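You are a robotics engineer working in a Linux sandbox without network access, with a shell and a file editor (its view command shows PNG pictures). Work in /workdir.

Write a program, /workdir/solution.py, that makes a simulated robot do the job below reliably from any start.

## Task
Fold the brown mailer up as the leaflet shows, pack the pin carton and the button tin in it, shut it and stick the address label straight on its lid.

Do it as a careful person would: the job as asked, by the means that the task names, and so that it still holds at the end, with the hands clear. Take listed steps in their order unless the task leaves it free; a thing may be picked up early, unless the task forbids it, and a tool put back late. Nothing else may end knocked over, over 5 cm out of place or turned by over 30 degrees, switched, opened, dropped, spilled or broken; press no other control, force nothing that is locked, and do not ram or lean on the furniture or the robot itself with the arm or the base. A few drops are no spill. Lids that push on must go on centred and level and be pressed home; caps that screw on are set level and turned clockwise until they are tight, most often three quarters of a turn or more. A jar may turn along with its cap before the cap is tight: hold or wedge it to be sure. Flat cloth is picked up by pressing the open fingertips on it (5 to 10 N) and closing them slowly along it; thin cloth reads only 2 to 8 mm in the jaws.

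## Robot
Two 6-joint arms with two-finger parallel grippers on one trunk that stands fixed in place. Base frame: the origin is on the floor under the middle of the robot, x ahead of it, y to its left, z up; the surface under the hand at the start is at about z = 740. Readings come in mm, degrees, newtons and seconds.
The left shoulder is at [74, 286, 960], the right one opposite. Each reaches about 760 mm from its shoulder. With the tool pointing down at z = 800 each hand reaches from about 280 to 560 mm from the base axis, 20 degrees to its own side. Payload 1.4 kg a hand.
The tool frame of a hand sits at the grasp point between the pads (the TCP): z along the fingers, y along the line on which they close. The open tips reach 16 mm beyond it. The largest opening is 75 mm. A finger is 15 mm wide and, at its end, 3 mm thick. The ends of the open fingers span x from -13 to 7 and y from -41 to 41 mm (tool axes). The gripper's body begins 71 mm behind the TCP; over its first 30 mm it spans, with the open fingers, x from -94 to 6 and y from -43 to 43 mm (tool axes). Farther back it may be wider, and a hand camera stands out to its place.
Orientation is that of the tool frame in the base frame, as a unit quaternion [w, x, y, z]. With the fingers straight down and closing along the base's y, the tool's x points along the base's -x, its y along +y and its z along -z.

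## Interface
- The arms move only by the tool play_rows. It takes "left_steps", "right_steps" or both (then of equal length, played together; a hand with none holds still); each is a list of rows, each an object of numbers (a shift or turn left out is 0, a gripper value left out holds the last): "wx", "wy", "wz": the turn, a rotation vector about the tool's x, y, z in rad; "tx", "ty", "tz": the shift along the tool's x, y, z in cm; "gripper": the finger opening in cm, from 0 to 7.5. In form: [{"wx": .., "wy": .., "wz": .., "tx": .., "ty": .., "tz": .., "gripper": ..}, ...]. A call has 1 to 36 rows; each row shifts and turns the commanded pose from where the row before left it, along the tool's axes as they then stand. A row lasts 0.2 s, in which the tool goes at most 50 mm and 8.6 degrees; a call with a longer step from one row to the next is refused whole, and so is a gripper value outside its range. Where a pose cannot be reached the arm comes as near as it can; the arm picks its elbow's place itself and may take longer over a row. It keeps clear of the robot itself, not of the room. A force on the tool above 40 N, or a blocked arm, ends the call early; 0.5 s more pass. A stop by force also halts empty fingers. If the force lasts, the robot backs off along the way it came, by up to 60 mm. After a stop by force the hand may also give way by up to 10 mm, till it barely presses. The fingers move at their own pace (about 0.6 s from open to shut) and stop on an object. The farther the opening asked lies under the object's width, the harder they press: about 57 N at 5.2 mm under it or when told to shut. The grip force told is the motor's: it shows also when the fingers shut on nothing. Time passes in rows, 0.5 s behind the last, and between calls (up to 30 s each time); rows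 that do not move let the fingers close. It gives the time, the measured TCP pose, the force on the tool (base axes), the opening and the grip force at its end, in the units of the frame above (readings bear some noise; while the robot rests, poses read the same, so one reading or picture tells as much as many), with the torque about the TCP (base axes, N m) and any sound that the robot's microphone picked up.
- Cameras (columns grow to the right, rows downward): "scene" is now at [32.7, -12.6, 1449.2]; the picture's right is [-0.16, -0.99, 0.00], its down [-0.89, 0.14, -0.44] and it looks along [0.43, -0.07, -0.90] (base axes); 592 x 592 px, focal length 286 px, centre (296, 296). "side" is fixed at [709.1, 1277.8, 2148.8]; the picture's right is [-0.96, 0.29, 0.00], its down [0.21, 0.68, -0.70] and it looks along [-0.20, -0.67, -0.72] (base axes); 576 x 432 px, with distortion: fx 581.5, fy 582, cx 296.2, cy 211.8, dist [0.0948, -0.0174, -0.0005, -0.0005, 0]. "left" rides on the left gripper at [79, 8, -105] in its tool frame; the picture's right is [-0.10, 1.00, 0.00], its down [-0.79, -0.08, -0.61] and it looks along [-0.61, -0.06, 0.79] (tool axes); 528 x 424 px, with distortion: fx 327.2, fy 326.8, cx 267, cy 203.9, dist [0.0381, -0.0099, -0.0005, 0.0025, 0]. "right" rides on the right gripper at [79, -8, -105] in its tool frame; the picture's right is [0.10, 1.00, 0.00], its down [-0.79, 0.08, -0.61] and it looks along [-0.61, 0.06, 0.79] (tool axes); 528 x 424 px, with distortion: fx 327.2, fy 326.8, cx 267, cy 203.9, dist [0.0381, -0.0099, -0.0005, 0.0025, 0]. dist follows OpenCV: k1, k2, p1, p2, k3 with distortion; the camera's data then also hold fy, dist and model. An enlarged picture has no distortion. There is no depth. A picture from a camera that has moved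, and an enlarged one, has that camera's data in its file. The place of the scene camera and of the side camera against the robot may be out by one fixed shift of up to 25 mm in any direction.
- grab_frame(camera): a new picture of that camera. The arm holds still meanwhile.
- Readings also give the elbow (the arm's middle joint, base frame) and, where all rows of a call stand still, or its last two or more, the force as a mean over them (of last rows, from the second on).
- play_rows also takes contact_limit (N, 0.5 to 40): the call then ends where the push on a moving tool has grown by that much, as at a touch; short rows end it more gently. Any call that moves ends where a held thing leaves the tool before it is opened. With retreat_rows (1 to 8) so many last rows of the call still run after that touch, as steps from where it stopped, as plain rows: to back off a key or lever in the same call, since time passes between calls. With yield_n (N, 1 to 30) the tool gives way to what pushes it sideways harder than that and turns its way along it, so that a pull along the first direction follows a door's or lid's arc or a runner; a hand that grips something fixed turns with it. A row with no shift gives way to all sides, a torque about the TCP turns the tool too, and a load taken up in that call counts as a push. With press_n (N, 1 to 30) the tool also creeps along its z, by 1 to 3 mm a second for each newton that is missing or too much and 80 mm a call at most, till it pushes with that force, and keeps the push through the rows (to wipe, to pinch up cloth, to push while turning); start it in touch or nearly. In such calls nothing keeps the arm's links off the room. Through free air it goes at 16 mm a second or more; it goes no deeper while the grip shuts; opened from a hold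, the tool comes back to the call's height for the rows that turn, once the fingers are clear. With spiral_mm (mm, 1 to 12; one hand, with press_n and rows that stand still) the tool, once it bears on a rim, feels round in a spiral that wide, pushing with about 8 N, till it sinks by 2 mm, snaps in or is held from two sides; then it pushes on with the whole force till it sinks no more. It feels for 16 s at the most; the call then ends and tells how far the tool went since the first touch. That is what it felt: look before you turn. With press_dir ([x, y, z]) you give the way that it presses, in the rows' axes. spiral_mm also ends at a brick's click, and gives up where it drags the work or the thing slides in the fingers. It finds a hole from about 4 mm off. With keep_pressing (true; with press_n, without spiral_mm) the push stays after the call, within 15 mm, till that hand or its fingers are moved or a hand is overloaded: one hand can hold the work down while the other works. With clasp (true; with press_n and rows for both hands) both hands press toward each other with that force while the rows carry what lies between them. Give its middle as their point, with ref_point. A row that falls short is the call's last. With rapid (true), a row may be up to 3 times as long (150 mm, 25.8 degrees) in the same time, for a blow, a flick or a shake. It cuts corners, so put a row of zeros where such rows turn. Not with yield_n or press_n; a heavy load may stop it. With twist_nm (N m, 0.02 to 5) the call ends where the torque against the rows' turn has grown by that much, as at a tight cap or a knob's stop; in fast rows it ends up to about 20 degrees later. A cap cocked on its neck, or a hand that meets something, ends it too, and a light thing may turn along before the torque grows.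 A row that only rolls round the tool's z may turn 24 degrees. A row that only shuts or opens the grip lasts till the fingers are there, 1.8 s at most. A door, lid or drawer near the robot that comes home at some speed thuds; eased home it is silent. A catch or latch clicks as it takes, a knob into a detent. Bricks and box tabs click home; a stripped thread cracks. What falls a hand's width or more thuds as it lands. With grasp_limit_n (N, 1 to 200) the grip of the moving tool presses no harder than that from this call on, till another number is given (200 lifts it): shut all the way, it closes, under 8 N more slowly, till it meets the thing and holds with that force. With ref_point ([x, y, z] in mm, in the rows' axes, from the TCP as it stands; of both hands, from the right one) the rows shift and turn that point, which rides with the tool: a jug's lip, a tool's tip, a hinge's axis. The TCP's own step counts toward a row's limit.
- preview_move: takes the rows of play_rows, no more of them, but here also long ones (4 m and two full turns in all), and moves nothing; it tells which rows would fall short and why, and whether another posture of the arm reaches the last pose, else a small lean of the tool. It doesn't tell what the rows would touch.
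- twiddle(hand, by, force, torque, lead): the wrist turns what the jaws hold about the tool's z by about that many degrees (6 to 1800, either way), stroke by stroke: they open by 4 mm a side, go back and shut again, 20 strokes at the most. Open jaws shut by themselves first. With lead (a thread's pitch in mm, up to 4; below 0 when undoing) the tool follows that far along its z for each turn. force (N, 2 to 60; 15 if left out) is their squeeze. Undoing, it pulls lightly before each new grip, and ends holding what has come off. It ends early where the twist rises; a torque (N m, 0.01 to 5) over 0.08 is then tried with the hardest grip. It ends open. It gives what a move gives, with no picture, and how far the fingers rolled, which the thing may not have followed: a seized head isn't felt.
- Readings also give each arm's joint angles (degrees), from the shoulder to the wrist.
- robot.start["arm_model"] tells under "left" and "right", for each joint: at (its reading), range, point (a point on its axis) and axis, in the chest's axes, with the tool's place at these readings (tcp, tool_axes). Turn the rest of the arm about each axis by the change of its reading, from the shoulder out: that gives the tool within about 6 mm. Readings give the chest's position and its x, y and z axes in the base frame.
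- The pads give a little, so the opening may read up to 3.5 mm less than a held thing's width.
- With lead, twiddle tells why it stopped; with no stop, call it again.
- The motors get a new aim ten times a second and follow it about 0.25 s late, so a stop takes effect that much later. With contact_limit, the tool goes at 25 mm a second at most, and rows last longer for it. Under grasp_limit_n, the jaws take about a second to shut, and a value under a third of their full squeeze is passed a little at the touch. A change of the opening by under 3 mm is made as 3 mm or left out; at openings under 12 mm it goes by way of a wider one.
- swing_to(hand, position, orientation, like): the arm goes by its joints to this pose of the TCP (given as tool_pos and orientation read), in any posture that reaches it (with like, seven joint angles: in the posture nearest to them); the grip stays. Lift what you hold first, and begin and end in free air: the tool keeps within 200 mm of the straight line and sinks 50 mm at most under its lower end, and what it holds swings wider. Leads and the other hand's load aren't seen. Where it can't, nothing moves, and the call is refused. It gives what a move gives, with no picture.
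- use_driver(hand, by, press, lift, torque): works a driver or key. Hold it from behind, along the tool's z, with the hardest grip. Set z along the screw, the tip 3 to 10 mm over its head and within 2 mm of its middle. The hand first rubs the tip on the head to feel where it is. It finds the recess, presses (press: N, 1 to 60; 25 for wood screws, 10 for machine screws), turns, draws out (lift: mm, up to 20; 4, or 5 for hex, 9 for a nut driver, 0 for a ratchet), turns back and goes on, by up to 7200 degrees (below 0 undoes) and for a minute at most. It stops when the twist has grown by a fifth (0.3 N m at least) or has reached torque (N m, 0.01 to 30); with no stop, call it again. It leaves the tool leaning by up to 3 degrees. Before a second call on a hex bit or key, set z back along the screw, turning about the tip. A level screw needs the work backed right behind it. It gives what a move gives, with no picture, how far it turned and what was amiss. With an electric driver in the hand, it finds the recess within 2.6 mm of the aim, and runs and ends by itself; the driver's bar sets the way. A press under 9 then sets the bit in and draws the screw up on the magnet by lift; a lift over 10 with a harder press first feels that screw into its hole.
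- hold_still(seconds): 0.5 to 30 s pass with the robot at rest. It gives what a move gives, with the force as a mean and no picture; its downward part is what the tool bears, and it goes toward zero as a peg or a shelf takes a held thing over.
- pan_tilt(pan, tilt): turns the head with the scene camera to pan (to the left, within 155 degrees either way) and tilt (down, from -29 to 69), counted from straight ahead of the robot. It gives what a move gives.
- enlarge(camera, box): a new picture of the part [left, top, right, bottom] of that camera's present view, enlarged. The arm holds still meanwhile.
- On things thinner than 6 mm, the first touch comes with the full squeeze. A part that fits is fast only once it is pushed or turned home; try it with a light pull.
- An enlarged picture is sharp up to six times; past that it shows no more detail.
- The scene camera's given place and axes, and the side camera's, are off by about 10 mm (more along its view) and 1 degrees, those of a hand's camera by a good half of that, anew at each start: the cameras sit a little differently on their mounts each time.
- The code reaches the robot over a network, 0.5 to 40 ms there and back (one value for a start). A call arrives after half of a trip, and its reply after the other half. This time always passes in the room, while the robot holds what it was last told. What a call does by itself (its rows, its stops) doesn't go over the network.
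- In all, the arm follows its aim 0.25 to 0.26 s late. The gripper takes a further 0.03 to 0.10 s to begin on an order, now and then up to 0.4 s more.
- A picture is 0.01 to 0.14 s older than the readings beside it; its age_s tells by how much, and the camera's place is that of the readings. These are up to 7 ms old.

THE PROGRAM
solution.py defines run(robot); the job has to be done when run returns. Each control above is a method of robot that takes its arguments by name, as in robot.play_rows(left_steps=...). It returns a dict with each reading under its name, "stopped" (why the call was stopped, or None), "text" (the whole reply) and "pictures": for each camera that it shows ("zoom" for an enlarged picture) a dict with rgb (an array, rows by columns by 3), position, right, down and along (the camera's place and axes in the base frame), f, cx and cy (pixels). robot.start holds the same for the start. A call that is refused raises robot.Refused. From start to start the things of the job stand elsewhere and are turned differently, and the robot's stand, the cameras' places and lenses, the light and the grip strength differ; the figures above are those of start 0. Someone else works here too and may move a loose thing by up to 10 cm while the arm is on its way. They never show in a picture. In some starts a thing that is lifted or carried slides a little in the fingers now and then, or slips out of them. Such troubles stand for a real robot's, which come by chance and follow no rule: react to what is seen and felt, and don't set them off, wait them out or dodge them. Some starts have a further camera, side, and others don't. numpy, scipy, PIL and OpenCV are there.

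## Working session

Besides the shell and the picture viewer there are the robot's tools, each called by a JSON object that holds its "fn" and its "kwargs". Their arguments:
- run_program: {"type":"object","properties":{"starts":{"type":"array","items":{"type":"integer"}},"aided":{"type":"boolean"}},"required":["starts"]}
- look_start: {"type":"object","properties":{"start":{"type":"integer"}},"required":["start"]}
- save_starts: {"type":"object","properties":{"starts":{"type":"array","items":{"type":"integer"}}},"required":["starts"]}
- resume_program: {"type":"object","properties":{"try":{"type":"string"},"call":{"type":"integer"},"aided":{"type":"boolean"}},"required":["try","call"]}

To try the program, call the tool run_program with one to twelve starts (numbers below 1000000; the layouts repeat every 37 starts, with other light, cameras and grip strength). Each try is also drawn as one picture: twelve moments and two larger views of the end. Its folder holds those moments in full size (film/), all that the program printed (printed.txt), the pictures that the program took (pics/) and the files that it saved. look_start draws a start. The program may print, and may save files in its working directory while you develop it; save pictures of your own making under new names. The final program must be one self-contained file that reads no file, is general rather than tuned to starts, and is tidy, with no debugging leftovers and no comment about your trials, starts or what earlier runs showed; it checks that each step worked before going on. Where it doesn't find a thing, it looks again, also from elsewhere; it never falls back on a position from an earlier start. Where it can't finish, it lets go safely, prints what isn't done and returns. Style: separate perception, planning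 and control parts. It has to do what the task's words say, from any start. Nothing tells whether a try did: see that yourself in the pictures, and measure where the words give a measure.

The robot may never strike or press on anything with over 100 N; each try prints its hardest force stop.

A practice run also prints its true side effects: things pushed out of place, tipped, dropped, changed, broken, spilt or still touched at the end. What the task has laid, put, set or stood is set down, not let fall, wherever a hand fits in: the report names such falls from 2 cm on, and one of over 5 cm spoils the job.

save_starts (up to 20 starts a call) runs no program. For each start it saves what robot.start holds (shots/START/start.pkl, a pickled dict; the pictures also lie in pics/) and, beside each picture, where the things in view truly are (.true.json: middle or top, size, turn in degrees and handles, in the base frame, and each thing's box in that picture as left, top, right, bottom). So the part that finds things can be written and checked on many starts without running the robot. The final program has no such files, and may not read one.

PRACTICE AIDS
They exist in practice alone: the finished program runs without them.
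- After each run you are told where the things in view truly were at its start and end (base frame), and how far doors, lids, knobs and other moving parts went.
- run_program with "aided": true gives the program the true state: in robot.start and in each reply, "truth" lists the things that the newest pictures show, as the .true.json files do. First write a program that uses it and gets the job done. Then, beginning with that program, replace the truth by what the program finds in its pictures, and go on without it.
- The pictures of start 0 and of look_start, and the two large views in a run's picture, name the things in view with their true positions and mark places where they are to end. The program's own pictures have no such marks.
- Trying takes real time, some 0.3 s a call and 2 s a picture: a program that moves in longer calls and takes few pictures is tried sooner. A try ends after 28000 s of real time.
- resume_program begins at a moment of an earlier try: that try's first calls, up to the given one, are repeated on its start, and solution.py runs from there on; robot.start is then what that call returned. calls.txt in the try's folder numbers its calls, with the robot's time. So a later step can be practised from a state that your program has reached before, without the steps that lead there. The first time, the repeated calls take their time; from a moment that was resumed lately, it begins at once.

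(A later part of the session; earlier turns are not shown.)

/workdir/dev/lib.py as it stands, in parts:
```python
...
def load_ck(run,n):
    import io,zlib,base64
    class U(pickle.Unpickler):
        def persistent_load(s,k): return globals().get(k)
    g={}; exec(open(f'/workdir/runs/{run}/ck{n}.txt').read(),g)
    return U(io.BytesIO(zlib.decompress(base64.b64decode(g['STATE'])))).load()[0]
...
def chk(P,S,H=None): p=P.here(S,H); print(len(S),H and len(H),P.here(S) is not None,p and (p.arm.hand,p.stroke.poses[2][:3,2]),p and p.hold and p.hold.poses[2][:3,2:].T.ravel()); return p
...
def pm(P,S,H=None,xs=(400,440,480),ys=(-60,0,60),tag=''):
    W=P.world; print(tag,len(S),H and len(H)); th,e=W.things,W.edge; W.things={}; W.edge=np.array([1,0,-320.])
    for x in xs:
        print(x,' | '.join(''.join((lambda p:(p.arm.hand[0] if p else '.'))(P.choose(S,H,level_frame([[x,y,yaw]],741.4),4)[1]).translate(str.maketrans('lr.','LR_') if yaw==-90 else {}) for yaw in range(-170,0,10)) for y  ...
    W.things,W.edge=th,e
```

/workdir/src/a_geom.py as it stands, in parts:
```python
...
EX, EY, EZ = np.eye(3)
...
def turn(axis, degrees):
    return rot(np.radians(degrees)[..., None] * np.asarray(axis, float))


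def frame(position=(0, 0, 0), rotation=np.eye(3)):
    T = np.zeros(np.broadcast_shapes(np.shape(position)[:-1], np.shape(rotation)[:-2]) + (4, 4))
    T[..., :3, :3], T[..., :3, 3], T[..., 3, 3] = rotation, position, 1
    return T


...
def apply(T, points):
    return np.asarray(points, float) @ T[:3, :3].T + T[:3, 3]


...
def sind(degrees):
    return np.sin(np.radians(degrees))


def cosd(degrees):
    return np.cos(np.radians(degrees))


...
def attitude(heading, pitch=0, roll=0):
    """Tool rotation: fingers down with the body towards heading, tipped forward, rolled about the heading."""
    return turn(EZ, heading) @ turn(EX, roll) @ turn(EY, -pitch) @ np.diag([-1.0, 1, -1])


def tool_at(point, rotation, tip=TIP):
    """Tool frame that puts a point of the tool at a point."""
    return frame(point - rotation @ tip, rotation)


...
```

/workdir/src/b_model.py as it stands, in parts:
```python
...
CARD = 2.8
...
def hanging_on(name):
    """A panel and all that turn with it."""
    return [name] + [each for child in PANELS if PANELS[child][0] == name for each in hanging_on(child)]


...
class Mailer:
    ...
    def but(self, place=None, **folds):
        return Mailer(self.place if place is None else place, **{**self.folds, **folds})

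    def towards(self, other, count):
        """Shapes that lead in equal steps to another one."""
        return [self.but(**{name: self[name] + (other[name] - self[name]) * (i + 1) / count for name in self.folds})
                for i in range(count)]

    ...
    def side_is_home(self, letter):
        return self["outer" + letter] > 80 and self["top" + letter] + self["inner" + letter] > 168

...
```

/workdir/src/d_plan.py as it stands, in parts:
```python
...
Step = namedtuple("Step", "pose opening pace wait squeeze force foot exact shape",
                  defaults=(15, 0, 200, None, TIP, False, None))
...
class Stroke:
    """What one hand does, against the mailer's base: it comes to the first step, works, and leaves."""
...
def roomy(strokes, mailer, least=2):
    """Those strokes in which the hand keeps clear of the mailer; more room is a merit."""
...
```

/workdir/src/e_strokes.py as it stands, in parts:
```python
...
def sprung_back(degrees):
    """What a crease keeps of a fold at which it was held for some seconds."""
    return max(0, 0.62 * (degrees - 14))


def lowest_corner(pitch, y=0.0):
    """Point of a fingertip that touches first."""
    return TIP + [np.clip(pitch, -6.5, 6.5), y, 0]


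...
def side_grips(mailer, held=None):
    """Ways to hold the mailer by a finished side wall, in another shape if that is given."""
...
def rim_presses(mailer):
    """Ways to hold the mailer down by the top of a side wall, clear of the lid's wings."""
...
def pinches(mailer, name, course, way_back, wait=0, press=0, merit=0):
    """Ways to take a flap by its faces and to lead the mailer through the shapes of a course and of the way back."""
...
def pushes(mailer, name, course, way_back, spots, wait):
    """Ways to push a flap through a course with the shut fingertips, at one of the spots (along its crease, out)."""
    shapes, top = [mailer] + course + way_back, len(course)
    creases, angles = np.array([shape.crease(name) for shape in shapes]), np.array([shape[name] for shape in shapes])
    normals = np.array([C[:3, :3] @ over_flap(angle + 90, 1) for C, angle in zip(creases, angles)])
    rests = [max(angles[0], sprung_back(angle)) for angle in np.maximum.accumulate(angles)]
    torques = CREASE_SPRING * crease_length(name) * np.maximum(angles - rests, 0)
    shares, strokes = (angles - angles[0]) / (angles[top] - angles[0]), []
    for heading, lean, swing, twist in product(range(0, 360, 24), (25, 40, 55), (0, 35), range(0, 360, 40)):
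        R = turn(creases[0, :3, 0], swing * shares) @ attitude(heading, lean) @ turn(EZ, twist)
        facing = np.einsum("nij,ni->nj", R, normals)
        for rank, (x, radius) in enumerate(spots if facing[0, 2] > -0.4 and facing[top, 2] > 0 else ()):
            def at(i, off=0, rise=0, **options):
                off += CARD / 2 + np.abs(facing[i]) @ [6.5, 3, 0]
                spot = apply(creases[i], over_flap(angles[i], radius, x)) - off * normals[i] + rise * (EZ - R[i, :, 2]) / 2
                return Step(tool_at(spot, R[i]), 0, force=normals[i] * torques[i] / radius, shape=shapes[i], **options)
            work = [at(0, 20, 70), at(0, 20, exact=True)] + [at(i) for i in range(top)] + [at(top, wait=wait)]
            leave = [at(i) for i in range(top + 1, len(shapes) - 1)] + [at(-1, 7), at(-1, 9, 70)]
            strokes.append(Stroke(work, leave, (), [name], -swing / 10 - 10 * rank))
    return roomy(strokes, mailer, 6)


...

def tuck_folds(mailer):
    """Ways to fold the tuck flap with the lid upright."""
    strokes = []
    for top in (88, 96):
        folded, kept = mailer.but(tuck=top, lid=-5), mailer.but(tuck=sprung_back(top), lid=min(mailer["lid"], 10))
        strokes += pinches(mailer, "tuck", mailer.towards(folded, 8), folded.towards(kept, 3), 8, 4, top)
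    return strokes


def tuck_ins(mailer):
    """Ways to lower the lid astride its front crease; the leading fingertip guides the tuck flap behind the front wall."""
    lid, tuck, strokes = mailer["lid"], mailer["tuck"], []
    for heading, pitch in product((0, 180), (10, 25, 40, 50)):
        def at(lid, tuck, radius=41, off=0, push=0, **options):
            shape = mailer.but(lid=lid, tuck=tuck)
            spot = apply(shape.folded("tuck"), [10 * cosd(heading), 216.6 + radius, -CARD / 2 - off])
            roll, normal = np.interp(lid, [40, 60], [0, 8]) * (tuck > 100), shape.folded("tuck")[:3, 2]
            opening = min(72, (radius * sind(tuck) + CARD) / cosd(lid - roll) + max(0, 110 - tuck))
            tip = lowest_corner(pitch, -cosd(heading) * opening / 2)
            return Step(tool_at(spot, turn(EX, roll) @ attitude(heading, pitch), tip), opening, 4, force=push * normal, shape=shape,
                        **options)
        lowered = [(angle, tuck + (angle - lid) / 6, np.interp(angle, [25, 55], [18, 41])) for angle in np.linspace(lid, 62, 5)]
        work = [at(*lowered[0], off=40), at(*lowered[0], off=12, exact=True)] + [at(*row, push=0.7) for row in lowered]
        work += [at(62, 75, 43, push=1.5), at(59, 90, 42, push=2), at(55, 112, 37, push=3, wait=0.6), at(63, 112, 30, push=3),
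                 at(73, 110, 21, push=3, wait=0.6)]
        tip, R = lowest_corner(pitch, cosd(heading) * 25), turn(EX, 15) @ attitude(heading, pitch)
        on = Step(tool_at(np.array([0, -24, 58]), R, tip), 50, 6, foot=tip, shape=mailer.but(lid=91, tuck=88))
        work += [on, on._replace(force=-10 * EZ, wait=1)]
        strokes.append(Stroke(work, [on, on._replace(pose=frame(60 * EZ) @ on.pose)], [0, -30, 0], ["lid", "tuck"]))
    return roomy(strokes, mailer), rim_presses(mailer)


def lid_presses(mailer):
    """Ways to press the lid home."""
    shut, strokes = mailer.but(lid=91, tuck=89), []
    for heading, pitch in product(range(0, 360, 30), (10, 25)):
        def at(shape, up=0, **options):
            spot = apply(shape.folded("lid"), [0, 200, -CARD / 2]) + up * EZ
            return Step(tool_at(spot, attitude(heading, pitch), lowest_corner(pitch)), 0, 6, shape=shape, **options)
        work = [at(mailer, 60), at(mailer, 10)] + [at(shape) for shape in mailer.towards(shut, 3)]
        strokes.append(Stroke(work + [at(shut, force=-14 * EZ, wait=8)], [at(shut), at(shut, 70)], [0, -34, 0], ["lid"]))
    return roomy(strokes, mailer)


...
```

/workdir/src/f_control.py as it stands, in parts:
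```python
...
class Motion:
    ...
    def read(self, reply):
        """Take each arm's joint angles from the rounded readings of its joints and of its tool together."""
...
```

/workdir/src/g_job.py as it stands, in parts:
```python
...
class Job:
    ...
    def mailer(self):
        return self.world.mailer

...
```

```bash
cd /workdir && cat src/f_control.py src/g_job.py
```

```text
# =========================================================================== control: moving the arms

def eased(count):
    """Where, counted in rows of full pace, a move of so many rows is after each row if it starts and ends softly."""
    speeds = np.r_[0.2, 0.55, np.ones(max(0, count - 1)), 0.6, 0.28, 0.08]
    return np.cumsum(speeds) / speeds.sum() * count


class Motion:
    """Plays joint paths as rows, allowing for the joints' friction, and keeps the arms' state up to date."""

    DRAG = np.radians([0.05, 0.18, 0.15, 0.48, 0.52, 0.5])
    clicks = 0
    GIVE = np.radians([0.19, 0.2, 0.16, 5, 5, 6.4]) / 1000  # how far each joint yields to a torque of 1 N mm

    def __init__(self, robot):
        self.robot = robot
        self.arms = [Arm(robot.start, hand) for hand in HANDS]
        self.command = {hand: tool_frame(robot.start, hand) for hand in HANDS}
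        self.asked = {arm.hand: arm.opening for arm in self.arms}
        self.lead = {hand: np.zeros(6) for hand in HANDS}
        self.reply = robot.start
        self.clicks = 0

    def read(self, reply):
        """Take each arm's joint angles from the rounded readings of its joints and of its tool together."""
        self.reply = reply
        for arm in self.arms:
            rough, told = np.radians(reply[arm.hand + "_joint angles"])[JOINTS], tool_frame(reply, arm.hand)
            T, points, axes = linkage(rough, arm.side)
            J = np.vstack([np.cross(axes, T[:3, 3] - points).T / 80, axes.T, np.eye(6)])
            miss = np.r_[(told[:3, 3] - T[:3, 3]) / 80, rotvec(told[:3, :3] @ T[:3, :3].T), np.zeros(6)]
            q = rough + np.linalg.lstsq(J, miss, rcond=None)[0]
            arm.way = np.clip(arm.way + (q - arm.q) / np.radians(0.2), -1, 1)
            arm.q, arm.opening = q, reply[arm.hand + "_gripper_width"]

    def rebase(self, *arms):
        """After a stop the robot's commands lie where the tools are."""
        for arm in arms:
            self.command[arm.hand], self.lead[arm.hand] = tool_frame(self.reply, arm.hand), np.zeros(6)
            self.asked[arm.hand], arm.aim = None, arm.q.copy()

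    def trim(self, arm, share):
        """Put a share of a free arm's miss down to the robot's command lying elsewhere than thought."""
        told, aimed = linkage(np.array([arm.q, arm.aim]), arm.side)[0]
        command, twist = self.command[arm.hand], rotvec(told @ inverse(aimed))
        self.command[arm.hand] = frame(command[:3, 3] + share * (told - aimed)[:3, 3],
                                       rot(share * twist / 2) @ command[:3, :3])

    def row(self, arm, q, opening):
        hand, limit = arm.hand, np.radians(0.3)
        self.lead[hand] = np.clip(self.lead[hand] + 2 * (q - arm.aim), -self.DRAG, self.DRAG)
        goal = linkage(np.clip(q + self.lead[hand], LOW + limit, HIGH - limit), arm.side)[0]
        far, angle = gap(self.command[hand], goal)
        goal = blend(self.command[hand], goal, 1 / max(1, far / 49, angle / 8.4))
        step = inverse(self.command[hand]) @ goal
        self.command[hand], arm.aim = goal, np.array(q)
        row = dict(zip(("wx", "wy", "wz", "tx", "ty", "tz"), map(float, np.r_[rotvec(step), step[:3, 3] / 10])))
        if opening is not None and opening != self.asked[hand]:
            self.asked[hand] = opening
            row["gripper"] = float(np.clip(opening / 10, 0, 7.5))
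        return row

    def play(self, arm, track, carrying=False, **options):
        """Play a track of (joint readings, opening); False if the robot stopped early.

        Card that gives way between the fingers ends a call as a lost load does, so the track is then taken up again.
        """
        while track:
            size = int(np.ceil(len(track) / np.ceil(len(track) / 36)))
            rows = [self.row(arm, *row) for row in track[:size]]
            self.read(self.robot.play_rows(**{arm.hand + "_steps": rows}, **options))
            text = self.reply["text"]
            self.clicks += sum(line.count("click") for line in text.splitlines() if line.startswith("heard"))
            if self.reply["stopped"]:
                other = self.arms[arm is self.arms[0]]
                held, emptied = other.aim, re.search(r"row (\d+).*held thing left", text)
                self.rebase(*self.arms)
                if carrying or not emptied or not self.play(other, [(held, None)] * 2, carrying=True):
                    return False
                size = int(emptied[1])
            elif "now the measured" in text or "out of reach" in text:
                self.rebase(arm)
                return False
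            track = track[size:]
        return True

    def glide(self, arm, rows, openings, wait=0, **options):
        """Play rows of joint readings with a soft start and end; the fingers move by 4 mm or more at a time."""
        opening = arm.opening if self.asked[arm.hand] is None else self.asked[arm.hand]
        table = np.vstack([np.r_[arm.aim, opening], np.c_[rows, np.broadcast_to(openings, len(rows))]])
        track, last = [], table[-1, -1]
        for *q, wanted in np.transpose([np.interp(eased(len(rows)), range(len(table)), column) for column in table.T]):
            if abs(wanted - opening) >= 4 or abs(wanted - last) < 0.01:
                opening = last if abs(wanted - last) < 4 else wanted
            track.append((q, opening))
        return self.play(arm, track + track[-1:] * round(wait / 0.2), **options)

    def settle(self, arm, within=0.9):
        """Correct the command of an arm that stands in free air until its tool is where it was sent."""
        for _ in range(3):
            far, angle = gap(arm.aimed, arm.pose)
            if far < within and angle < 0.8:
                return
            self.trim(arm, 0.9)
            self.lead[arm.hand] = np.clip(self.lead[arm.hand] + (arm.aim - arm.q) / 2, -self.DRAG, self.DRAG)
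            self.play(arm, [(arm.aim, None)] * 2)

    def loaded(self, arm, step, base):
        """The pose to aim at for the tool to stay at a step's pose and to exert its force there."""
        pose = base @ step.pose
        if step.force is None:
            return pose
        q = arm.reach(pose)[0]
        T, points, axes = linkage(q, arm.side)
        return arm.pose_at(q + self.GIVE * (np.cross(axes, apply(T, step.foot) - points) @ base[:3, :3] @ step.force))

    def follow(self, arm, steps, base):
        """Take a hand through steps that are given against base; False if the robot stopped early."""
        poses, openings = [arm.aimed], [arm.opening if self.asked[arm.hand] is None else self.asked[arm.hand]]
        for step, following in zip(steps, steps[1:] + [None]):
            if arm.reach(base @ step.pose)[1] < -3:
                raise Trouble(f"the {arm.hand} arm cannot reach")
            part = between(poses[-1], self.loaded(arm, step, base), step.pace, 6)
            poses += list(part)
            openings += list(np.linspace(openings[-1], step.opening, len(part) + 1)[1:])
            if following and following.squeeze == step.squeeze and not (step.wait or step.exact):
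                continue
            if not self.glide(arm, arm.reach(np.array(poses[1:]))[0], openings[1:], step.wait, grasp_limit_n=step.squeeze):
                return False
            if step.exact:
                self.settle(arm)
            poses, openings = poses[-1:], openings[-1:]
        return True


# =========================================================================== control: the job

class Job:
    """Does the steps one after the other, and looks after each whether it has worked."""

    def __init__(self, robot):
        self.motion = Motion(robot)
        self.arms = self.motion.arms
        self.world = World()
        self.planner = Planner(self.world, self.arms)

    @property
    def mailer(self):
        return self.world.mailer

    def travel(self, arm, goal, opening):
        """Take an arm through free air to the joint readings goal."""
        for _ in range(3):
            if np.abs(goal - arm.aim).max() < 1e-3:
                return
            narrow = min(opening, arm.opening)
            rows = self.planner.path(arm, goal, narrow)
            if self.motion.glide(arm, np.vstack([rows, goal]), [narrow] * len(rows) + [opening]):
                return self.motion.trim(arm, 0.7)
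            self.back_off(arm)
        raise Trouble(f"the {arm.hand} arm is blocked")

    def carry(self, arm, pose, load):
        """Take a hand and the points of its load to a pose; False if the robot stopped on the way."""
        rows = self.planner.path(arm, arm.reach(pose)[0], arm.opening, load)
        return self.motion.glide(arm, rows, 0, carrying=True)

    def park(self, arm):
        self.travel(arm, self.planner.parked(arm), 75)

    def back_off(self, arm):
        """Let go, and draw the fingers out the way they point."""
        opening = min(75, arm.opening + 16) if arm.opening > 1 else 0
        for _ in range(3):
            out = frame(15 * EZ) @ arm.aimed @ frame(-65 * EZ)
            self.motion.play(arm, [(arm.aim, opening)] * 3, grasp_limit_n=200)
            if self.motion.glide(arm, arm.reach(between(arm.aimed, out, 12, 6))[0], opening):
                return

    def work(self, arm, steps, base):
        """Follow steps, and back off if that fails."""
        done = self.motion.follow(arm, steps, base)
        if not done:
            self.back_off(arm)
        return done

    def begin(self, arm, stroke, base):
        first = stroke.work[0]
        self.travel(arm, arm.reach(base @ first.pose)[0], first.opening)
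        return self.work(arm, stroke.work[1:], base)

    def perform(self, plan):
        """Do a stroke, with the other hand holding the mailer or out of the way."""
        base, (arm, stroke, helper, hold) = self.mailer.base, plan
        self.park(arm if hold else self.planner.other(arm))
        if hold:
            if not self.begin(helper, hold, base):
                return
            self.world.mailer = hold.work[-1].shape or self.mailer
        if self.begin(arm, stroke, base) and self.work(arm, stroke.leave, base):
            self.world.mailer = stroke.leave[-1].shape or self.mailer
        if hold:
            self.park(arm)
            self.work(helper, hold.leave, base)
        self.world.mailer = self.mailer.but(heel=0)

    def prepare(self, what, ways):
        """A plan for one of the strokes that ways gives, the mailer being slid to where it can be made."""
        for _ in range(9):
            strokes, holds = ways()
            plan = self.planner.here(strokes, holds)
            if plan:
                return plan
            drag = self.planner.shift(strokes, holds)
            if not drag:
                break
            plan, place = drag
            self.perform(plan)
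            self.world.mailer = self.mailer.but(place)
            self.look()
        raise Trouble("there is no room on the table for " + what)

    def achieve(self, what, done, ways, tries=4):
        """Repeat the strokes that ways gives until done says so."""
        for _ in range(tries):
            if not done():
                self.perform(self.prepare(what, ways))
                self.look()
        if not done():
            raise Trouble(what + " did not work")

    def raise_walls(self):
        for name in ("front", "back"):
            self.achieve(f"lifting the {name} wall", lambda: self.mailer[name] > RAISED,
                         lambda: (lifts(self.mailer, name), None), 6)
        for name in ("back", "front"):
            tops = iter(range(153, 200, 2))
            self.achieve(f"folding the {name} wall", lambda: self.mailer[name] > 83,
                         lambda: wall_pushes(self.mailer, name, next(tops)))

    def turn_ears(self):
        for name in ("back_earR", "front_earR", "back_earL", "front_earL"):
            self.achieve("turning an ear in", lambda: self.mailer[name] > 68,
                         lambda: with_holds(self.mailer, ear_pushes(self.mailer, name, 145)))

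    def close_side(self, letter):
        def ways():
            if self.mailer["outer" + letter] < 32:
                return side_lifts(self.mailer, letter)
            if self.mailer.side_is_home(letter):
                return rim_presses(self.mailer, letter, (0, 12)), None
            if self.mailer["back"] < 84:
                return wall_pushes(self.mailer, "back", 94)
            return roll_overs(self.mailer, letter)
        self.achieve("closing a side", lambda: self.mailer.side_is_home(letter), ways, 8)

    def pack(self, name, x, squeeze):
        width, things = ITEMS[name][1], self.world.things
        for _ in range(8):
            self.look_for(name)
            if self.mailer.holds(things[name]):
                del things[name]
                return
            self.prepare("packing", lambda: (item_drops(self.mailer, item_grip(31), width, squeeze, x), None))
            drops = item_drops(self.mailer, item_grip(31), width, squeeze, x)
            arms = [arm for arm in self.arms if self.planner.here(drops, spare=ITEMS, arms=[arm])]
            plan = self.planner.here(item_picks(self.mailer, things[name], squeeze), spare=[name], arms=arms)
            if plan:
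                self.transfer(name, plan, x, squeeze)
            else:
                plan, shift = self.planner.fetch(name)
                self.perform(plan)
                things[name] = things[name].at(frame(shift) @ things[name].T)
        raise Trouble(f"packing the {name} did not work")

    def transfer(self, name, plan, x, squeeze):
        arm, width, base = plan.arm, ITEMS[name][1], self.mailer.base
        self.perform(plan)
        if abs(arm.opening - width) > 6:
            self.work(arm, [step._replace(opening=75) for step in plan.stroke.work[::-1]], base)
            return
        item = self.world.things.pop(name)
        grip = self.look_at_load(arm, name, inverse(item.T) @ base @ plan.stroke.work[-1].pose)
        drop = self.planner.here(item_drops(self.mailer, grip, width, squeeze, x), spare=ITEMS, arms=[arm]).stroke
        self.carry(arm, base @ drop.poses[0], apply(inverse(grip), item.outline - ITEM_HEIGHT / 2 * EZ))
        self.work(arm, drop.steps[1:], base)
        self.world.things[name] = item.at(base @ drop.work[-1].pose @ inverse(grip))

    def fold_wing(self, letter):
        def ways():
            strokes = pinch_folds(self.mailer, name, [104]) if self.mailer[name] < 45 else wing_squeezes(self.mailer, letter)
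            return strokes, wall_holds(self.mailer, self.mailer)
        name = "wing" + letter
        self.achieve("folding a wing", lambda: self.mailer[name] > 88, ways)

    def shut_lid(self):
        def ways():
            if self.mailer["lid"] > 63 and self.mailer["tuck"] > 85:
                return lid_presses(self.mailer), None
            if self.mailer["tuck"] < (36 if self.mailer["lid"] < 7 else 48):
                return tuck_folds(self.mailer), None
            return tuck_ins(self.mailer)
        self.achieve("shutting the lid", lambda: self.mailer["lid"] > 87, ways, 8)

    def stick_label(self):
        label = self.look_for_label()
        grips = list(product((0, -15, 15, -30, 30), (1, -1)))
        picks = [(grip, self.planner.here(label_picks(self.mailer, label, grip), spare=["feeder"])) for grip in grips]
        grip, arm = next((grip, plan.arm) for grip, plan in picks if plan)
        presser = self.planner.other(arm)
        self.perform(self.planner.here(label_picks(self.mailer, label, grip), spare=["feeder"], arms=[arm]))
        _, press, _, lay = self.planner.here(label_dabs(self.mailer, [(0, 22)]), label_lays(self.mailer, grip), arms=[presser])
        base = self.mailer.base
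        self.carry(arm, base @ lay.poses[0], TIP + [[-30, 0, LABEL_FREE], [30, 0, LABEL_FREE]])
        self.work(arm, lay.work[1:], base)
        self.begin(presser, press, base)
        self.work(arm, lay.leave, base)
        self.work(presser, press.leave, base)
        self.perform(self.planner.here(label_dabs(self.mailer, list(product((-18, 18), (34, 17, 0, -17, -35))))))
```

```bash
cd /workdir && cat dev/h.py && cat dev/lib.py && for f in exp/t8.py exp/t9.py exp/t10.py; do echo "## $f"; cat $f; done; cat dev/flat.py; ls runs/095_start28 runs/092_start28
```

```text
# ---- dev harness
import pickle,time,re,base64,zlib,io
np.set_printoptions(suppress=True,linewidth=200,precision=1,legacy="1.25")
CAL={1:([0.07,-0.01,0.36,3.23,0.05,-3.15,-0.43,0.37,0.23,6.5,1.9,3.8,26.9,-3.3,-2.],[0.01,-0.08,0.41,-1.35,-0.31,3.97,0.36,-0.06,0.21,-3.8,6.7,-0.1,9.3,-6.3,-0.1]),
9:([-0.15,0.01,-0.08,-1.3,-0.35,-0.18,0.01,0.24,0.24,-1.8,-2.9,-1.9,8.,-1.4,-0.5],[-0.79,-0.17,0.67,-0.85,-2.54,0.03,-0.2,-0.32,-0.17,-3.2,0.5,8.5,13.6,-4.9,-0.6]),
28:([0.46,0.14,-0.11,-2.08,-0.43,1.72,0.28,-0.09,-0.14,0.1,-2.5,1.3,7.5,4.9,0.8],[-0.04,-0.21,0.01,1.6,0.8,-2.35,-0.62,0.2,-0.08,5.2,-1.,-1.2,19.,2.5,-3.8])}
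HOME={1: [483.0, -1.0], 9: [393.0, 115.0], 28: [403.0, -1.0]}
NM={'front wall':'front','back wall':'back','lid':'lid','tuck flap':'tuck'}
for a,b in (('left','L'),('right','R')):
    NM.update({a+' outer wall':'outer'+b,a+' wall top':'top'+b,a+' inner wall':'inner'+b,a+' back ear':'back_ear'+b,a+' front ear':'front_ear'+b,a+' lid wing':'wing'+b})
def sh(f): return ' '.join(f"{k.replace('front_ear','fe').replace('back_ear','be').replace('outer','o').replace('inner','i').replace('top','t').replace('wing','w')}={v:.0f}" for k,v in f.items() if abs(v)>1.5)
class Spy:
    def __init__(s,r): s.r=r; s.start=r.start; s.n=0; s.tr={}; s.ang={}; s.note(r.start); s.ims=[]; s.cams={}; s.t=0
    def note(s,r):
        s.seen={}; s.t=r.get('time_s',getattr(s,'t',0))
        for t in r.get('truth',[]):
            s.tr[t['name']]=t
            if t['name'][13:] in NM: s.seen[NM[t['name'][13:]]]=t['now']
        s.ang.update(s.seen)
    def __getattr__(s,k):
        def f(**kw):
            s.n+=1; r=getattr(s.r,k)(**kw); s.note(r)
            if k=='play_rows':
                ex=[l for l in r['text'].split('\n') if l and not re.match(r'(left_|right_|time_s|chest|head|left joints|right joints|truth|stops so far)',l)]
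                if ex: print('   !',s.n,str(ex)[:230])
            return r
        return f
    def mailer(s):
        b=s.tr['brown mailer']; return Mailer([*b['centre'][:2],b['yaw']],**s.ang)
    def pic(s,tag,cams=('scene','side'),c=None,rad=200):
        c=apply(s.mailer().base,[0,20,50]) if c is None else c
        for cam in cams:
            if cam in HANDS: im=s.grab_frame(camera=cam)['pictures'][cam]['rgb']
            else:
                if cam not in s.cams:
                    try: s.cams[cam]=s.grab_frame(camera=cam)['pictures'][cam]
                    except Exception: s.cams[cam]=None
                p=s.cams[cam]
                if p is None: continue
                d=c-p['position'];z=d@p['along'];u=d@p['right']/z*p['f']+p['cx'];v=d@p['down']/z*p['f']+p['cy'];w=rad/z*p['f']
                im=s.enlarge(camera=cam,box=[int(u-w),int(v-w*.75),int(u+w),int(v+w*.75)])['pictures']['zoom']['rgb']
            im=cv2.cvtColor(im,cv2.COLOR_RGB2BGR);h=im.shape[0];k=min(h,int(im.shape[1]*.75));im=cv2.resize(im[(h-k)//2:(h+k)//2],(400,300),interpolation=cv2.INTER_AREA)
            cv2.putText(im,tag,(3,14),0,.5,(0,255,255),1);s.ims.append(im)
    def done(s):
        if s.ims:
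            n=min(4,len(s.ims))
            ims=s.ims+[0*s.ims[0]]*(-len(s.ims)%n);cv2.imwrite('m.png',np.vstack([np.hstack(ims[i:i+n]) for i in range(0,len(ims),n)]))
class P_(pickle.Pickler):
    def persistent_id(s,o):
        if isinstance(o,Spy): return 'spy'
        if isinstance(o,type) and globals().get(o.__name__) is o and o.__module__==__name__: return o.__name__
class U_(pickle.Unpickler):
    def persistent_load(s,k): return s.spy if k=='spy' else globals()[k]
SUM=[]; QLOG=[]
def say(*a): print(*a); SUM.append(' '.join(map(str,a)))
STATE=None; VERBOSE=False; PICS=None
def stepwise(mo,spy):
    f=Motion.follow
    def follow(self,arm,steps,base,**kw):
        if not VERBOSE or len(steps)>30: return f(self,arm,steps,base,**kw)
        for st in steps:
            old=dict(spy.ang); ok=f(self,arm,[st],base,**kw); r=self.reply; m=spy.mailer(); iB=inverse(m.base)
            print(f"    {spy.n} {arm.hand[0]} tip={apply(iB@arm.pose,TIP).round()} e={(iB[:3,:3]@(apply(arm.pose,TIP)-apply(arm.aimed,TIP))).round()} F={(iB[:3,:3]@r[arm.hand+'_ft_force']).round()} w={arm.opening:.0f}/{r[arm.hand+'_finger_force']:.0f} B={apply(inverse(base),m.base[:3,3])[:2].round()},{wrap(m.place[2]-bearing(base[:3,0])):.0f},{spy.tr['brown mailer']['tilt']}",sh({k:v for k,v in spy.seen.items() if abs(v-old.get(k,0))>1}))
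            if PICS and len(steps)>3: spy.pic(str(spy.n),PICS,rad=150)
            if not ok: return False
        return True
    Motion.follow=follow
class DevJob(Job):
    def save(s,tag=''):
        b=io.BytesIO(); r=s.motion.reply; s.motion.reply={k:v for k,v in r.items() if k!='pictures'}
        P_(b).dump((s.__dict__,s.spy.n,s.spy.tr,s.spy.ang)); open(f'ck{s.spy.n}.txt','w').write('STATE='+repr(base64.b64encode(zlib.compress(b.getvalue())))+'\n')
    def perform(s,plan,*a,**k):
        T=plan.stroke.poses[0]; print(f"  do {plan.arm.hand} z={T[:3,2].round(1)} at={T[:3,3].round()} n={len(plan.stroke.steps)}",'hold '+str(plan.hold.poses[2][:3,3].round()) if plan.hold else '',f'cpu={time.process_time():.0f}')
        return Job.perform(s,plan,*a,**k)
class TruthJob(DevJob):
    def setup(s,start=None):
        if start is None: start=min(HOME,key=lambda k:norm(np.array(HOME[k])-s.spy.tr['brown mailer']['centre'][:2]))
        for a,c in zip(s.arms,CAL[start]):
            a.offsets=np.radians(c[:6]); a.mount_error=np.r_[np.radians(c[6:9]),c[9:12]]; a.shift=np.array(c[12:]); a.LEAN=small_frame(np.radians([-.12,-.8,-.12,0,0,0]))
        tr=s.spy.tr; W=s.world
        for n in ('pin carton','button tin'):
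            t=tr[n]; W.things[n]=Prism(level_frame([*t['centre'][:2],t['yaw']],748.5),rectangle(*t['size'][:2]),17)
        t=tr['address label']; W.things['feeder']=Prism(level_frame([*t['centre'][:2],t['yaw']],777.5)@frame([0,28,0]),rectangle(120,143),75)
        W.things['leaflet']=Prism(frame([790,30,880]),rectangle(60,420),280)
        W.edge=np.array([1,0,-320.]); W.mailer=s.spy.mailer()
    def look(s):
        s.spy.hold_still(seconds=0.5)
        s.world.mailer=s.spy.mailer(); say(f"#{s.spy.n} t={s.spy.t:.0f}",s.mailer.place,sh(s.mailer.folds),'TILT' if s.spy.tr['brown mailer']['tilt']>3 else ''); s.save()
        if s.spy.tr['brown mailer']['tilt']>8: raise Trouble('tilted')
    def look_for(s,n):
        s.look(); t=s.spy.tr[n]; s.world.things[n]=Prism(level_frame([*t['centre'][:2],t['yaw']],t['centre'][2]),rectangle(*t['size'][:2]),17)
        T=inverse(s.mailer.base)@s.world.things[n].T; say('  ',n,t['centre'],t['yaw'],t['tilt'],'in mailer',T[:3,3],round(bearing(T[:3,0])))
    def look_for_label(s):
        t=s.spy.tr['address label']; return level_frame([*t['centre'][:2],t['yaw']],815)
    def look_at_load(s,arm,n,grip):
        print('  grip',arm.opening,s.motion.reply[arm.hand+'_finger_force']); return grip
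def run(robot):
    spy=Spy(robot); job=JOB(spy); job.spy=spy; t0=time.time(); stepwise(job.motion,spy)
    if STATE:
        u=U_(io.BytesIO(zlib.decompress(base64.b64decode(STATE)))); u.spy=spy
        d,spy.n,tr,ang=u.load(); job.__dict__.update(d); spy.tr={**tr,**spy.tr}; spy.ang={**ang,**spy.ang}
    try: main(job,spy)
    except Exception:
        import traceback; print(traceback.format_exc()[-400:] if 'Trouble' not in traceback.format_exc()[-100:] else traceback.format_exc()[-80:])
    spy.done(); print('real',round(time.time()-t0),'cpu',round(time.process_time()))
def once(j,ways):
    n=[0]; p=j.perform
    def done():
        return n[0]>0
    def perform(plan):
        p(plan)
        if plan.stroke in S[0]: n[0]+=1
    S=[None]
    def w():
        s,h=ways(); S[0]=s; return s,h
    j.perform=perform; sv=j.save
    def save():
        del j.perform,j.save; sv(); j.perform=perform; j.save=save
    j.save=save
    try: j.achieve('x',done,w)
    finally: del j.perform,j.save
import sys,pickle,re,glob,json,time
for _f in sorted(glob.glob('/workdir/src/*.py')): exec(compile(open(_f).read(),_f,'exec'))
np.set_printoptions(suppress=True,linewidth=200,precision=1,legacy="1.25")
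def layout(i):
    o={}
    for f in glob.glob(f'/workdir/shots/{i}/pics/*.true.json'):
        d=json.load(open(f)); d=d if isinstance(d,list) else d.get('things',d)
        for t in d: o[t['name']]=t
    return o
def shot(i): return pickle.load(open(f'/workdir/shots/{i}/start.pkl','rb'))
def offline(i,edge=300,leaf=760):
    st=shot(i);tr=layout(i);W=World()
    for n in ('pin carton','button tin'):
        if n in tr: t=tr[n]; W.things[n]=Prism(level_frame([*t['centre'][:2],t['yaw']],748.5),rectangle(*t['size'][:2]),17)
    if 'address label' in tr: t=tr['address label']; W.things['feeder']=Prism(level_frame([*t['centre'][:2],t['yaw']],777.5)@frame([0,28,0]),rectangle(120,143),75)
    W.things['leaflet']=Prism(frame([leaf+30,30,880]),rectangle(60,420),280)
    W.edge=np.array([1,0,-float(edge)]); b=tr['brown mailer']; W.mailer=Mailer([*b['centre'][:2],b['yaw']])
    return W,Planner(W,[Arm(st,h) for h in HANDS])
def settle_plan(W,P,ways,say=True):
    for k in range(8):
        t=time.time();s,h=ways(W.mailer);p=P.here(s,h)
        if p:
            if say: print(' ok',p.arm.hand,p.stroke.poses[0][:3,2],p.stroke.poses[0][:3,3],W.mailer.place,'hold' if p.hold else '',p.hold.poses[2][:3,3] if p.hold else '',round(time.time()-t,1))
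            return p
        p,pl=P.shift(s,h)
        if say: print('   drag',p.arm.hand,pl,'lift' if (pl==W.mailer.place).all() else 'press' if p.stroke.work[-1].force is not None else 'grip',round(time.time()-t,1))
        W.mailer=(p.stroke.leave[-1].shape or W.mailer).but(pl)
    raise Trouble('drags')
def selfcheck(st,m):
    out=[]
    for s,p in zip(st.steps,Arm.hand_balls(st.poses,st.openings)):
        R=Arm.RADII[:len(p)]; sh=s.shape or m
        d=np.array([(so.distance(p)-R)+np.where((np.arange(len(p))<34)&(n in st.touches or sh.lies_flat(n)),999,0) for n,so in zip(PANELS,sh.solids)]); a,b=np.unravel_index(d.argmin(),d.shape)
        out.append(f"{d.min():.0f}:{list(PANELS)[a]}/{b}")
    return ' '.join(out)
def reachmap(P,S,arm=1,rs=range(300,640,40),step=15):
    a=P.arms[arm]; print('yaw-bearing ',' '.join(f'{y:4d}' for y in range(-180,180,step)))
    for r in rs:
        b=-30*a.side; pl=np.array([[a.shoulder[0]+r*cosd(b),a.shoulder[1]+r*sind(b),y+b] for y in range(-180,180,step)])
        sl=np.max([P.slack(a,st,level_frame(pl,741.4)) for st in S],0); print(f'{r:11d} ',' '.join(f'{s:4.0f}' if s>2.5 else '   .' for s in sl))
def load_ck(run,n):
    import io,zlib,base64
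    class U(pickle.Unpickler):
        def persistent_load(s,k): return globals().get(k)
    g={}; exec(open(f'/workdir/runs/{run}/ck{n}.txt').read(),g)
    return U(io.BytesIO(zlib.decompress(base64.b64decode(g['STATE'])))).load()[0]
def placemap(P,S,H=None,xs=(380,440,500,560),ys=(-80,0,80),step=20,margin=0):
    th=P.world.things; P.world.things={}; e=P.world.edge; P.world.edge=np.array([1,0,-320.])
    print('     yaw ',' '.join(f'{y:4d}' for y in range(-180,180,step)))
    for x in xs:
        for y in ys:
            out=[]
            for yaw in range(-180,180,step):
                p=P.choose(S,H,level_frame([[x,y,yaw]],741.4),margin)[1]
                out.append('   '+(p.arm.hand[0] if p else '.'))
            print(f'{x:4d} {y:4d}',' '.join(out))
    P.world.things=th; P.world.edge=e
def chk(P,S,H=None): p=P.here(S,H); print(len(S),H and len(H),P.here(S) is not None,p and (p.arm.hand,p.stroke.poses[2][:3,2]),p and p.hold and p.hold.poses[2][:3,2:].T.ravel()); return p
def pairs(P,S,H):
    b=P.world.mailer.base
    def fit(X): return [(a,s,P.try_stroke(a,s,b,0)) for a in P.arms for s in X if P.slack(a,s,b[None])[0]>2.5 and P.try_stroke(a,s,b,0) is not None]
    out=[]
    for (a,s,B),(h,t,O) in product(fit(S),fit(H)):
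        if a is not h:
            D=norm(B[:,:,None]-O[len(t.work)-1])-Arm.RADII[:,None]-Arm.RADII
            out.append((D.min().round(),np.unravel_index(D.argmin(),D.shape),a.hand,s.poses[2][:3,2],t.poses[2][:3,2:].T.ravel()))
    for o in sorted(out,key=lambda o:-o[0])[:4]: print(o)
def pm(P,S,H=None,xs=(400,440,480),ys=(-60,0,60),tag=''):
    W=P.world; print(tag,len(S),H and len(H)); th,e=W.things,W.edge; W.things={}; W.edge=np.array([1,0,-320.])
    for x in xs:
        print(x,' | '.join(''.join((lambda p:(p.arm.hand[0] if p else '.'))(P.choose(S,H,level_frame([[x,y,yaw]],741.4),4)[1]).translate(str.maketrans('lr.','LR_') if yaw==-90 else {}) for yaw in range(-170,0,10)) for y in ys))
    W.things,W.edge=th,e
## exp/t8.py
JOB=TruthJob
def main(j,spy):
    if not STATE: j.setup()
    j.look()
    j.raise_walls(); j.turn_ears()
    j.close_side('R'); j.close_side('L')
    if 'button tin' in j.world.things: j.pack('button tin',34,12)
    if 'pin carton' in j.world.things: j.pack('pin carton',-32,6)
    j.fold_wing('R'); j.fold_wing('L'); spy.pic('w')
    j.shut_lid(); spy.pic('s')
    j.stick_label(); spy.pic('l'); t=spy.tr['address label']; print(apply(inverse(spy.mailer().base),t['centre']),t)
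    spy.hold_still(seconds=30); j.look()
## exp/t9.py
JOB=TruthJob
def main(j,spy):
    global VERBOSE
    VERBOSE=True
    j.perform(j.prepare('t',lambda:tuck_ins(j.mailer))); j.look(); VERBOSE=False
    if j.mailer['lid']<87: return
    j.stick_label(); spy.pic('l'); t=spy.tr['address label']; print(apply(inverse(spy.mailer().base),t['centre']),t)
## exp/t10.py
JOB=TruthJob
def rims(m,F=14):
    S=[]
    for s,y,heading,pitch,lean in product((1,),(-20,0,20),(90,-90),(0,10,20,30),(10,18,24)):
        R = turn(EY, lean * s) @ attitude(heading, pitch); x=88*s
        above, near, on = (Step(tool_at(np.array([x, y, z]) - back * R[:, 2], R, lowest_corner(pitch)), 0) for z, back in ((70, 60), (68, 0), (60, 0)))
        S.append(Stroke([above, near._replace(exact=True), on._replace(pace=3), on._replace(pace=5, force=-F * EZ)], [on._replace(pace=5), near, above], [x, y, 0], side_panels("R" if s>0 else "L"),-pitch-lean))
    return roomy(S,m,1)
def tuck_ins(mailer):
    """Ways to shut the lid with one fingertip on it and the other on the tuck flap, to guide that behind the front wall."""
    lid, tuck, strokes = mailer["lid"], mailer["tuck"], []
    for heading, pitch in product((0, 180), (10, 25, 40,50)):
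        def at(lid, tuck, on_tuck, on_lid, up=0, aside=0, **options):
            shape = mailer.but(lid=lid, tuck=tuck)
            a = apply(shape.folded("tuck"), [-15, 216.6 + on_tuck, -CARD / 2 - aside])
            b = apply(shape.folded("lid"), [-15, 216.6 - on_lid, -CARD / 2])
            R = turn(EX, bearing((b - a)[1:])) @ attitude(heading, pitch)
            return Step(tool_at((a + b) / 2 + up * EZ, R, lowest_corner(pitch)), norm(b - a), 6, shape=shape, **options)
        work = [at(lid, tuck, 42, 38, 45), at(lid, tuck, 42, 38, 14, exact=True), at(lid, tuck, 42, 38), at(62, 68, 42, 38), at(58, 88, 42, 38,force=2*EY),
                at(55, 112, 38, 36,force=3*EY,wait=2), at(62, 112, 32, 36,force=3*EY), at(70, 108, 26, 34,force=3*EY), at(78, 96, 12, 32, aside=10), at(90, 88, 8, 25, aside=14),
                at(90, 88, 8, 25, aside=14, force=-12 * EZ, wait=3)]
        strokes.append(Stroke(work, [at(90, 88, 8, 25, up, 14) for up in (0, 15, 70)], [0, -30, 0], ["lid", "tuck"]))
    return roomy(strokes, mailer)
def main(j,spy):
    global VERBOSE,PICS
    VERBOSE=True
    m=j.mailer
    j.perform(j.planner.here(tuck_ins(m),rims(m))); j.look(); spy.hold_still(seconds=20); j.look(); spy.pic('t',('side',))
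import numpy as np, cv2, pickle
from scipy.spatial.transform import Rotation as Rot
from scipy.optimize import least_squares
from scipy.ndimage import map_coordinates
HALF=[(0,-111.4+10),(7,-111.4+7.5),(11,-111.4),(89.9,-111.4),(90,-109.5),(115,-108.5),(140.3,-95),(140.3,-61),(137,-57.6),None,(137,-55.6),(151.2,-55.6),(151.2,-51.5),(215.3,-49),(215.3,-38.5),None,(215.3,-19),(215.3,19),None,(215.3,38.5),(215.3,49),(151.2,51.5),(151.2,55.6),(140,55.6),None,(137,57.6),(140.3,61),(140.3,95),(115,109),(90,110.5),None,(86,115.8),(92,117.1),(100,121.1),(108,127.3),(118,138.6),(131.4,158),(131.4,193.3),(82.4,210.6),(82.4,216.6),(77.5,216.6),(77.5,247),(75.7,256),(70.5,263.5),(63,267.5),(55,268.7),(0,268.7)]
def samples(step=4):
    P=[];N=[];I=[]
    for k,(a,b) in enumerate(zip(HALF,HALF[1:])):
        if a is None or b is None: continue
        a=np.array(a,float);b=np.array(b,float);L=np.linalg.norm(b-a);d=(b-a)/L;n=np.array([d[1],-d[0]])
        m=max(1,int(L/step))
        for t in (np.arange(m)+.5)/m:
            for s in (1,-1):
                P.append(np.r_[(a+t*(b-a))*[s,1],0]);N.append(np.r_[n*[s,1],0]);I.append(k)
    return np.array(P),np.array(N),np.array(I)
def camT(p):
    T=np.eye(4);R=np.stack([p['right'],p['down'],p['along']],1);u,_,v=np.linalg.svd(R);T[:3,:3]=u@v;T[:3,3]=p['position'];return T
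def proj(p,T,P):
    c=(P-T[:3,3])@T[:3,:3];x=c[...,0]/c[...,2];y=c[...,1]/c[...,2]
    if 'dist' in p:
        k1,k2,p1,p2,k3=p['dist'];r=x*x+y*y;g=1+k1*r+k2*r*r
        g=np.where(r>2,1,g)
        x,y=x*g+2*p1*x*y+p2*(r+2*x*x),y*g+p1*(r+2*y*y)+2*p2*x*y
    return np.stack([x*p['f']+p['cx']-.5,y*p.get('fy',p['f'])+p['cy']-.5],-1)
def exp(v):
    T=np.eye(4);T[:3,:3]=Rot.from_rotvec(v[:3]).as_matrix();T[:3,3]=v[3:];return T
def log(T): return np.r_[Rot.from_matrix(T[:3,:3]).as_rotvec(),T[:3,3]]
def pose(r,h):
    T=np.eye(4); w,x,y,z=r[h+'_orientation']; T[:3,:3]=Rot.from_quat([x,y,z,w]).as_matrix(); T[:3,3]=r[h+'_tool_pos']; return T
def fit(p,B,T=None):
    T=camT(p) if T is None else T
    P,N,I=samples();P=P@B[:3,:3].T+B[:3,3];N=N@B[:3,:3].T
    im=cv2.GaussianBlur(p['rgb'].astype('f4'),(0,0),.7);H,W=im.shape[:2]
    F=im[...,0]-0.5*im[...,1];chrom=(im[...,0]-im[...,2])/(im.sum(-1)+30);rg=(im[...,0]-im[...,1])/(im.sum(-1)+30)
    for rng in (40,30,20,12,8,5,3,3,2):
        uv=proj(p,T,P);tn=proj(p,T,P+np.cross([0,0,1],N)*.1)-uv;n=np.stack([tn[:,1],-tn[:,0]],1);n/=np.linalg.norm(n,axis=1)[:,None]
        sc=np.sum((proj(p,T,P+N*.1)-uv)*n,1)*10;n*=np.sign(sc)[:,None];sc=abs(sc)
        s=np.arange(-rng-1,rng+1.01,.5);Q=uv[:,None]+s[None,:,None]*n[:,None]
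        f=map_coordinates(F,[Q[...,1],Q[...,0]],order=1,cval=np.nan);g=np.nan_to_num(f[:,:-2]-f[:,2:])
        o=Q[:,1:-1]+5*n[:,None]; g=g*(map_coordinates(im[...,1]-im[...,2],[o[...,1],o[...,0]],order=1)>8)
        k=np.clip(g.argmax(1),1,g.shape[1]-2);i=np.arange(len(k));a,b,c=g[i,k-1],g[i,k],g[i,k+1]
        off=s[k+1]+.5*np.clip((a-c)/(2*(a-2*b+c)-1e-6),-1,1);ok=(b>7)&(((P-T[:3,3])@T[:3,2])>20)
        tg=uv+off[:,None]*n
        r=least_squares(lambda v:np.r_[np.sum((proj(p,T@exp(v),P[ok])-tg[ok])*n[ok],1)],np.zeros(6),x_scale=[.01]*3+[3]*3,loss='cauchy',f_scale=rng/6)
        T=T@exp(r.x)
    res=-r.fun/sc[ok]
    return T,I[ok],res,r.fun,(np.sum(N*(T[:3,3]-P),1)>0)[ok]
runs/092_start28:
calls.txt
ck384.txt
ck385.txt
ck403.txt
ck422.txt
ck442.txt
ck459.txt
ck476.txt
ck493.txt
film
film.png
printed.txt
solution.py

runs/095_start28:
calls.txt
ck443.txt
ck463.txt
ck479.txt
ck512.txt
film
film.png
m.png
pics
printed.txt
solution.py
```

```bash
cd /workdir && python3 - <<'E'
import re
p='src/e_strokes.py'; s=open(p).read()
a=s.index('def tuck_folds'); b=s.index('def lid_presses')
s=s[:a]+'''def tuck_folds(mailer):
    """Ways to fold the tuck flap with the lid upright."""
    strokes = []
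    for top, lid in ((96, -6), (102, -8), (108, -10)):
        folded, kept = mailer.but(tuck=top, lid=lid), mailer.but(tuck=sprung_back(top), lid=min(mailer["lid"], 15))
        strokes += pinches(mailer, "tuck", mailer.towards(folded, 8), folded.towards(kept, 3), 8, 2, 2 * top)
    return strokes, side_grips(mailer) if mailer["lid"] < 10 else rim_presses(mailer)


def lid_pushes(mailer):
    """Ways to break the lid's crease in, so that the lid stays a little lowered."""
    folded, kept = mailer.but(lid=56), mailer.but(lid=sprung_back(56) - 6)
    return pushes(mailer, "lid", mailer.towards(folded, 6), folded.towards(kept, 3), [(0, 84)], 4), rim_presses(mailer)


def tuck_ins(mailer):
    """Ways to lower the lid astride its front crease; the leading fingertip guides the tuck flap behind the front wall.

    So as not to slip, that fingertip goes where the springs of both creases are in balance.
    """
    lid, tuck, strokes = mailer["lid"], mailer["tuck"], []
    balanced = [(np.clip(lid + (angle - tuck) * (1 + 2.6 * cosd(angle)), lid, 63), angle) for angle in np.linspace(tuck, 80, 5)]
    for heading, pitch in product((0, 180), (10, 25, 40, 50)):
        def at(lid, tuck, radius=39, off=0, **options):
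            shape = mailer.but(lid=lid, tuck=tuck)
            spot = apply(shape.folded("tuck"), [10 * cosd(heading), 216.6 + radius, -CARD / 2 - off])
            roll, force = np.interp(lid, [40, 60], [0, 8]) * (tuck > 100), shape.folded("tuck")[:3, 2] * (tuck - mailer["tuck"]) / 18
            opening = min(72, (radius * sind(tuck) + CARD) / cosd(lid - roll) + max(0, 110 - tuck))
            tip = lowest_corner(pitch, -cosd(heading) * opening / 2)
            return Step(tool_at(spot, turn(EX, roll) @ attitude(heading, pitch), tip), opening, 4, force=force, shape=shape, **options)
        work = [at(lid - 6, tuck, off=30), at(lid - 6, tuck, off=2, exact=True)] + [at(*row) for row in balanced]
        work += [at(min(59, balanced[-1][0]), 92), at(54, 112, 37, wait=0.6), at(63, 112, 30), at(73, 110, 21, wait=0.6)]
        tip, R = lowest_corner(pitch, cosd(heading) * 25), turn(EX, 15) @ attitude(heading, pitch)
        on = Step(tool_at(np.array([0, -24, 58]), R, tip), 50, 6, foot=tip, shape=mailer.but(lid=91, tuck=88))
        work += [on, on._replace(force=-10 * EZ, wait=1)]
        leave = [on, on._replace(opening=75, wait=0.4), on._replace(opening=75, pose=frame(70 * EZ) @ on.pose)]
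        strokes.append(Stroke(work, leave, [0, -30, 0], ["lid", "tuck"]))
    return roomy(strokes, mailer), rim_presses(mailer)


'''+s[b:]
s=s.replace("strokes.append(Stroke(work, leave, (), [name], -swing / 10 - 10 * rank))","strokes.append(Stroke(work, leave, (), hanging_on(name), -swing / 10 - 10 * rank))")
open(p,'w').write(s)
p='src/g_job.py'; s=open(p).read()
s=s.replace('''            if self.mailer["tuck"] < (36 if self.mailer["lid"] < 7 else 48):
                return tuck_folds(self.mailer), None
            return tuck_ins(self.mailer)''','''            if self.mailer["tuck"] < max(45, self.mailer["lid"] + 12):
                return tuck_folds(self.mailer)
            return lid_pushes(self.mailer) if self.mailer["lid"] < 15 else tuck_ins(self.mailer)''')
s=s.replace('''            if self.mailer.side_is_home(letter):
                return rim_presses(self.mailer, letter, (0, 12)), None
''','')
open(p,'w').write(s)
E
cat > /tmp/a.py <<'E'
exec(open('/workdir/dev/lib.py').read())
for n in (463,479):
    d=load_ck('095_start28',n); W=d['world']; P=d['planner']; m=W.mailer; print(m.place,m.folds)
    if n==463: p=chk(P,*tuck_folds(m)); print(p.stroke.work[-1].shape['tuck']); pm(P,*tuck_folds(m),xs=(440,),ys=(0,))
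    else:
        chk(P,*lid_pushes(m)); pm(P,*lid_pushes(m),xs=(400,440,480),ys=(0,))
        W.mailer=m=m.but(lid=27,tuck=54); chk(P,*tuck_ins(m)); pm(P,*tuck_ins(m))
E
time python3 /tmp/a.py
```

```text
[425.   3. -86.] {'base': 0.0, 'front': 89.8, 'back': 90.0, 'lid': 0.4, 'tuck': -0.0, 'outerR': 89.5, 'topR': 92.4, 'innerR': 86.8, 'back_earR': 89.5, 'front_earR': 89.5, 'wingR': 102.8, 'outerL': 89.5, 'topL': 84.0, 'innerL': 95.3, 'back_earL': 89.5, 'front_earL': 89.5, 'wingL': 103.1, 'heel': 0.0, 'rear': 0.0}
18 2 False None NoneTraceback (most recent call last):
  File "/tmp/a.py", line 4, in <module>
    if n==463: p=chk(P,*tuck_folds(m)); print(p.stroke.work[-1].shape['tuck']); pm(P,*tuck_folds(m),xs=(440,),ys=(0,))
                                              ^^^^^^^^
AttributeError: 'NoneType' object has no attribute 'stroke'

real	0m1.406s
user	0m0.952s
sys	0m0.253s
```

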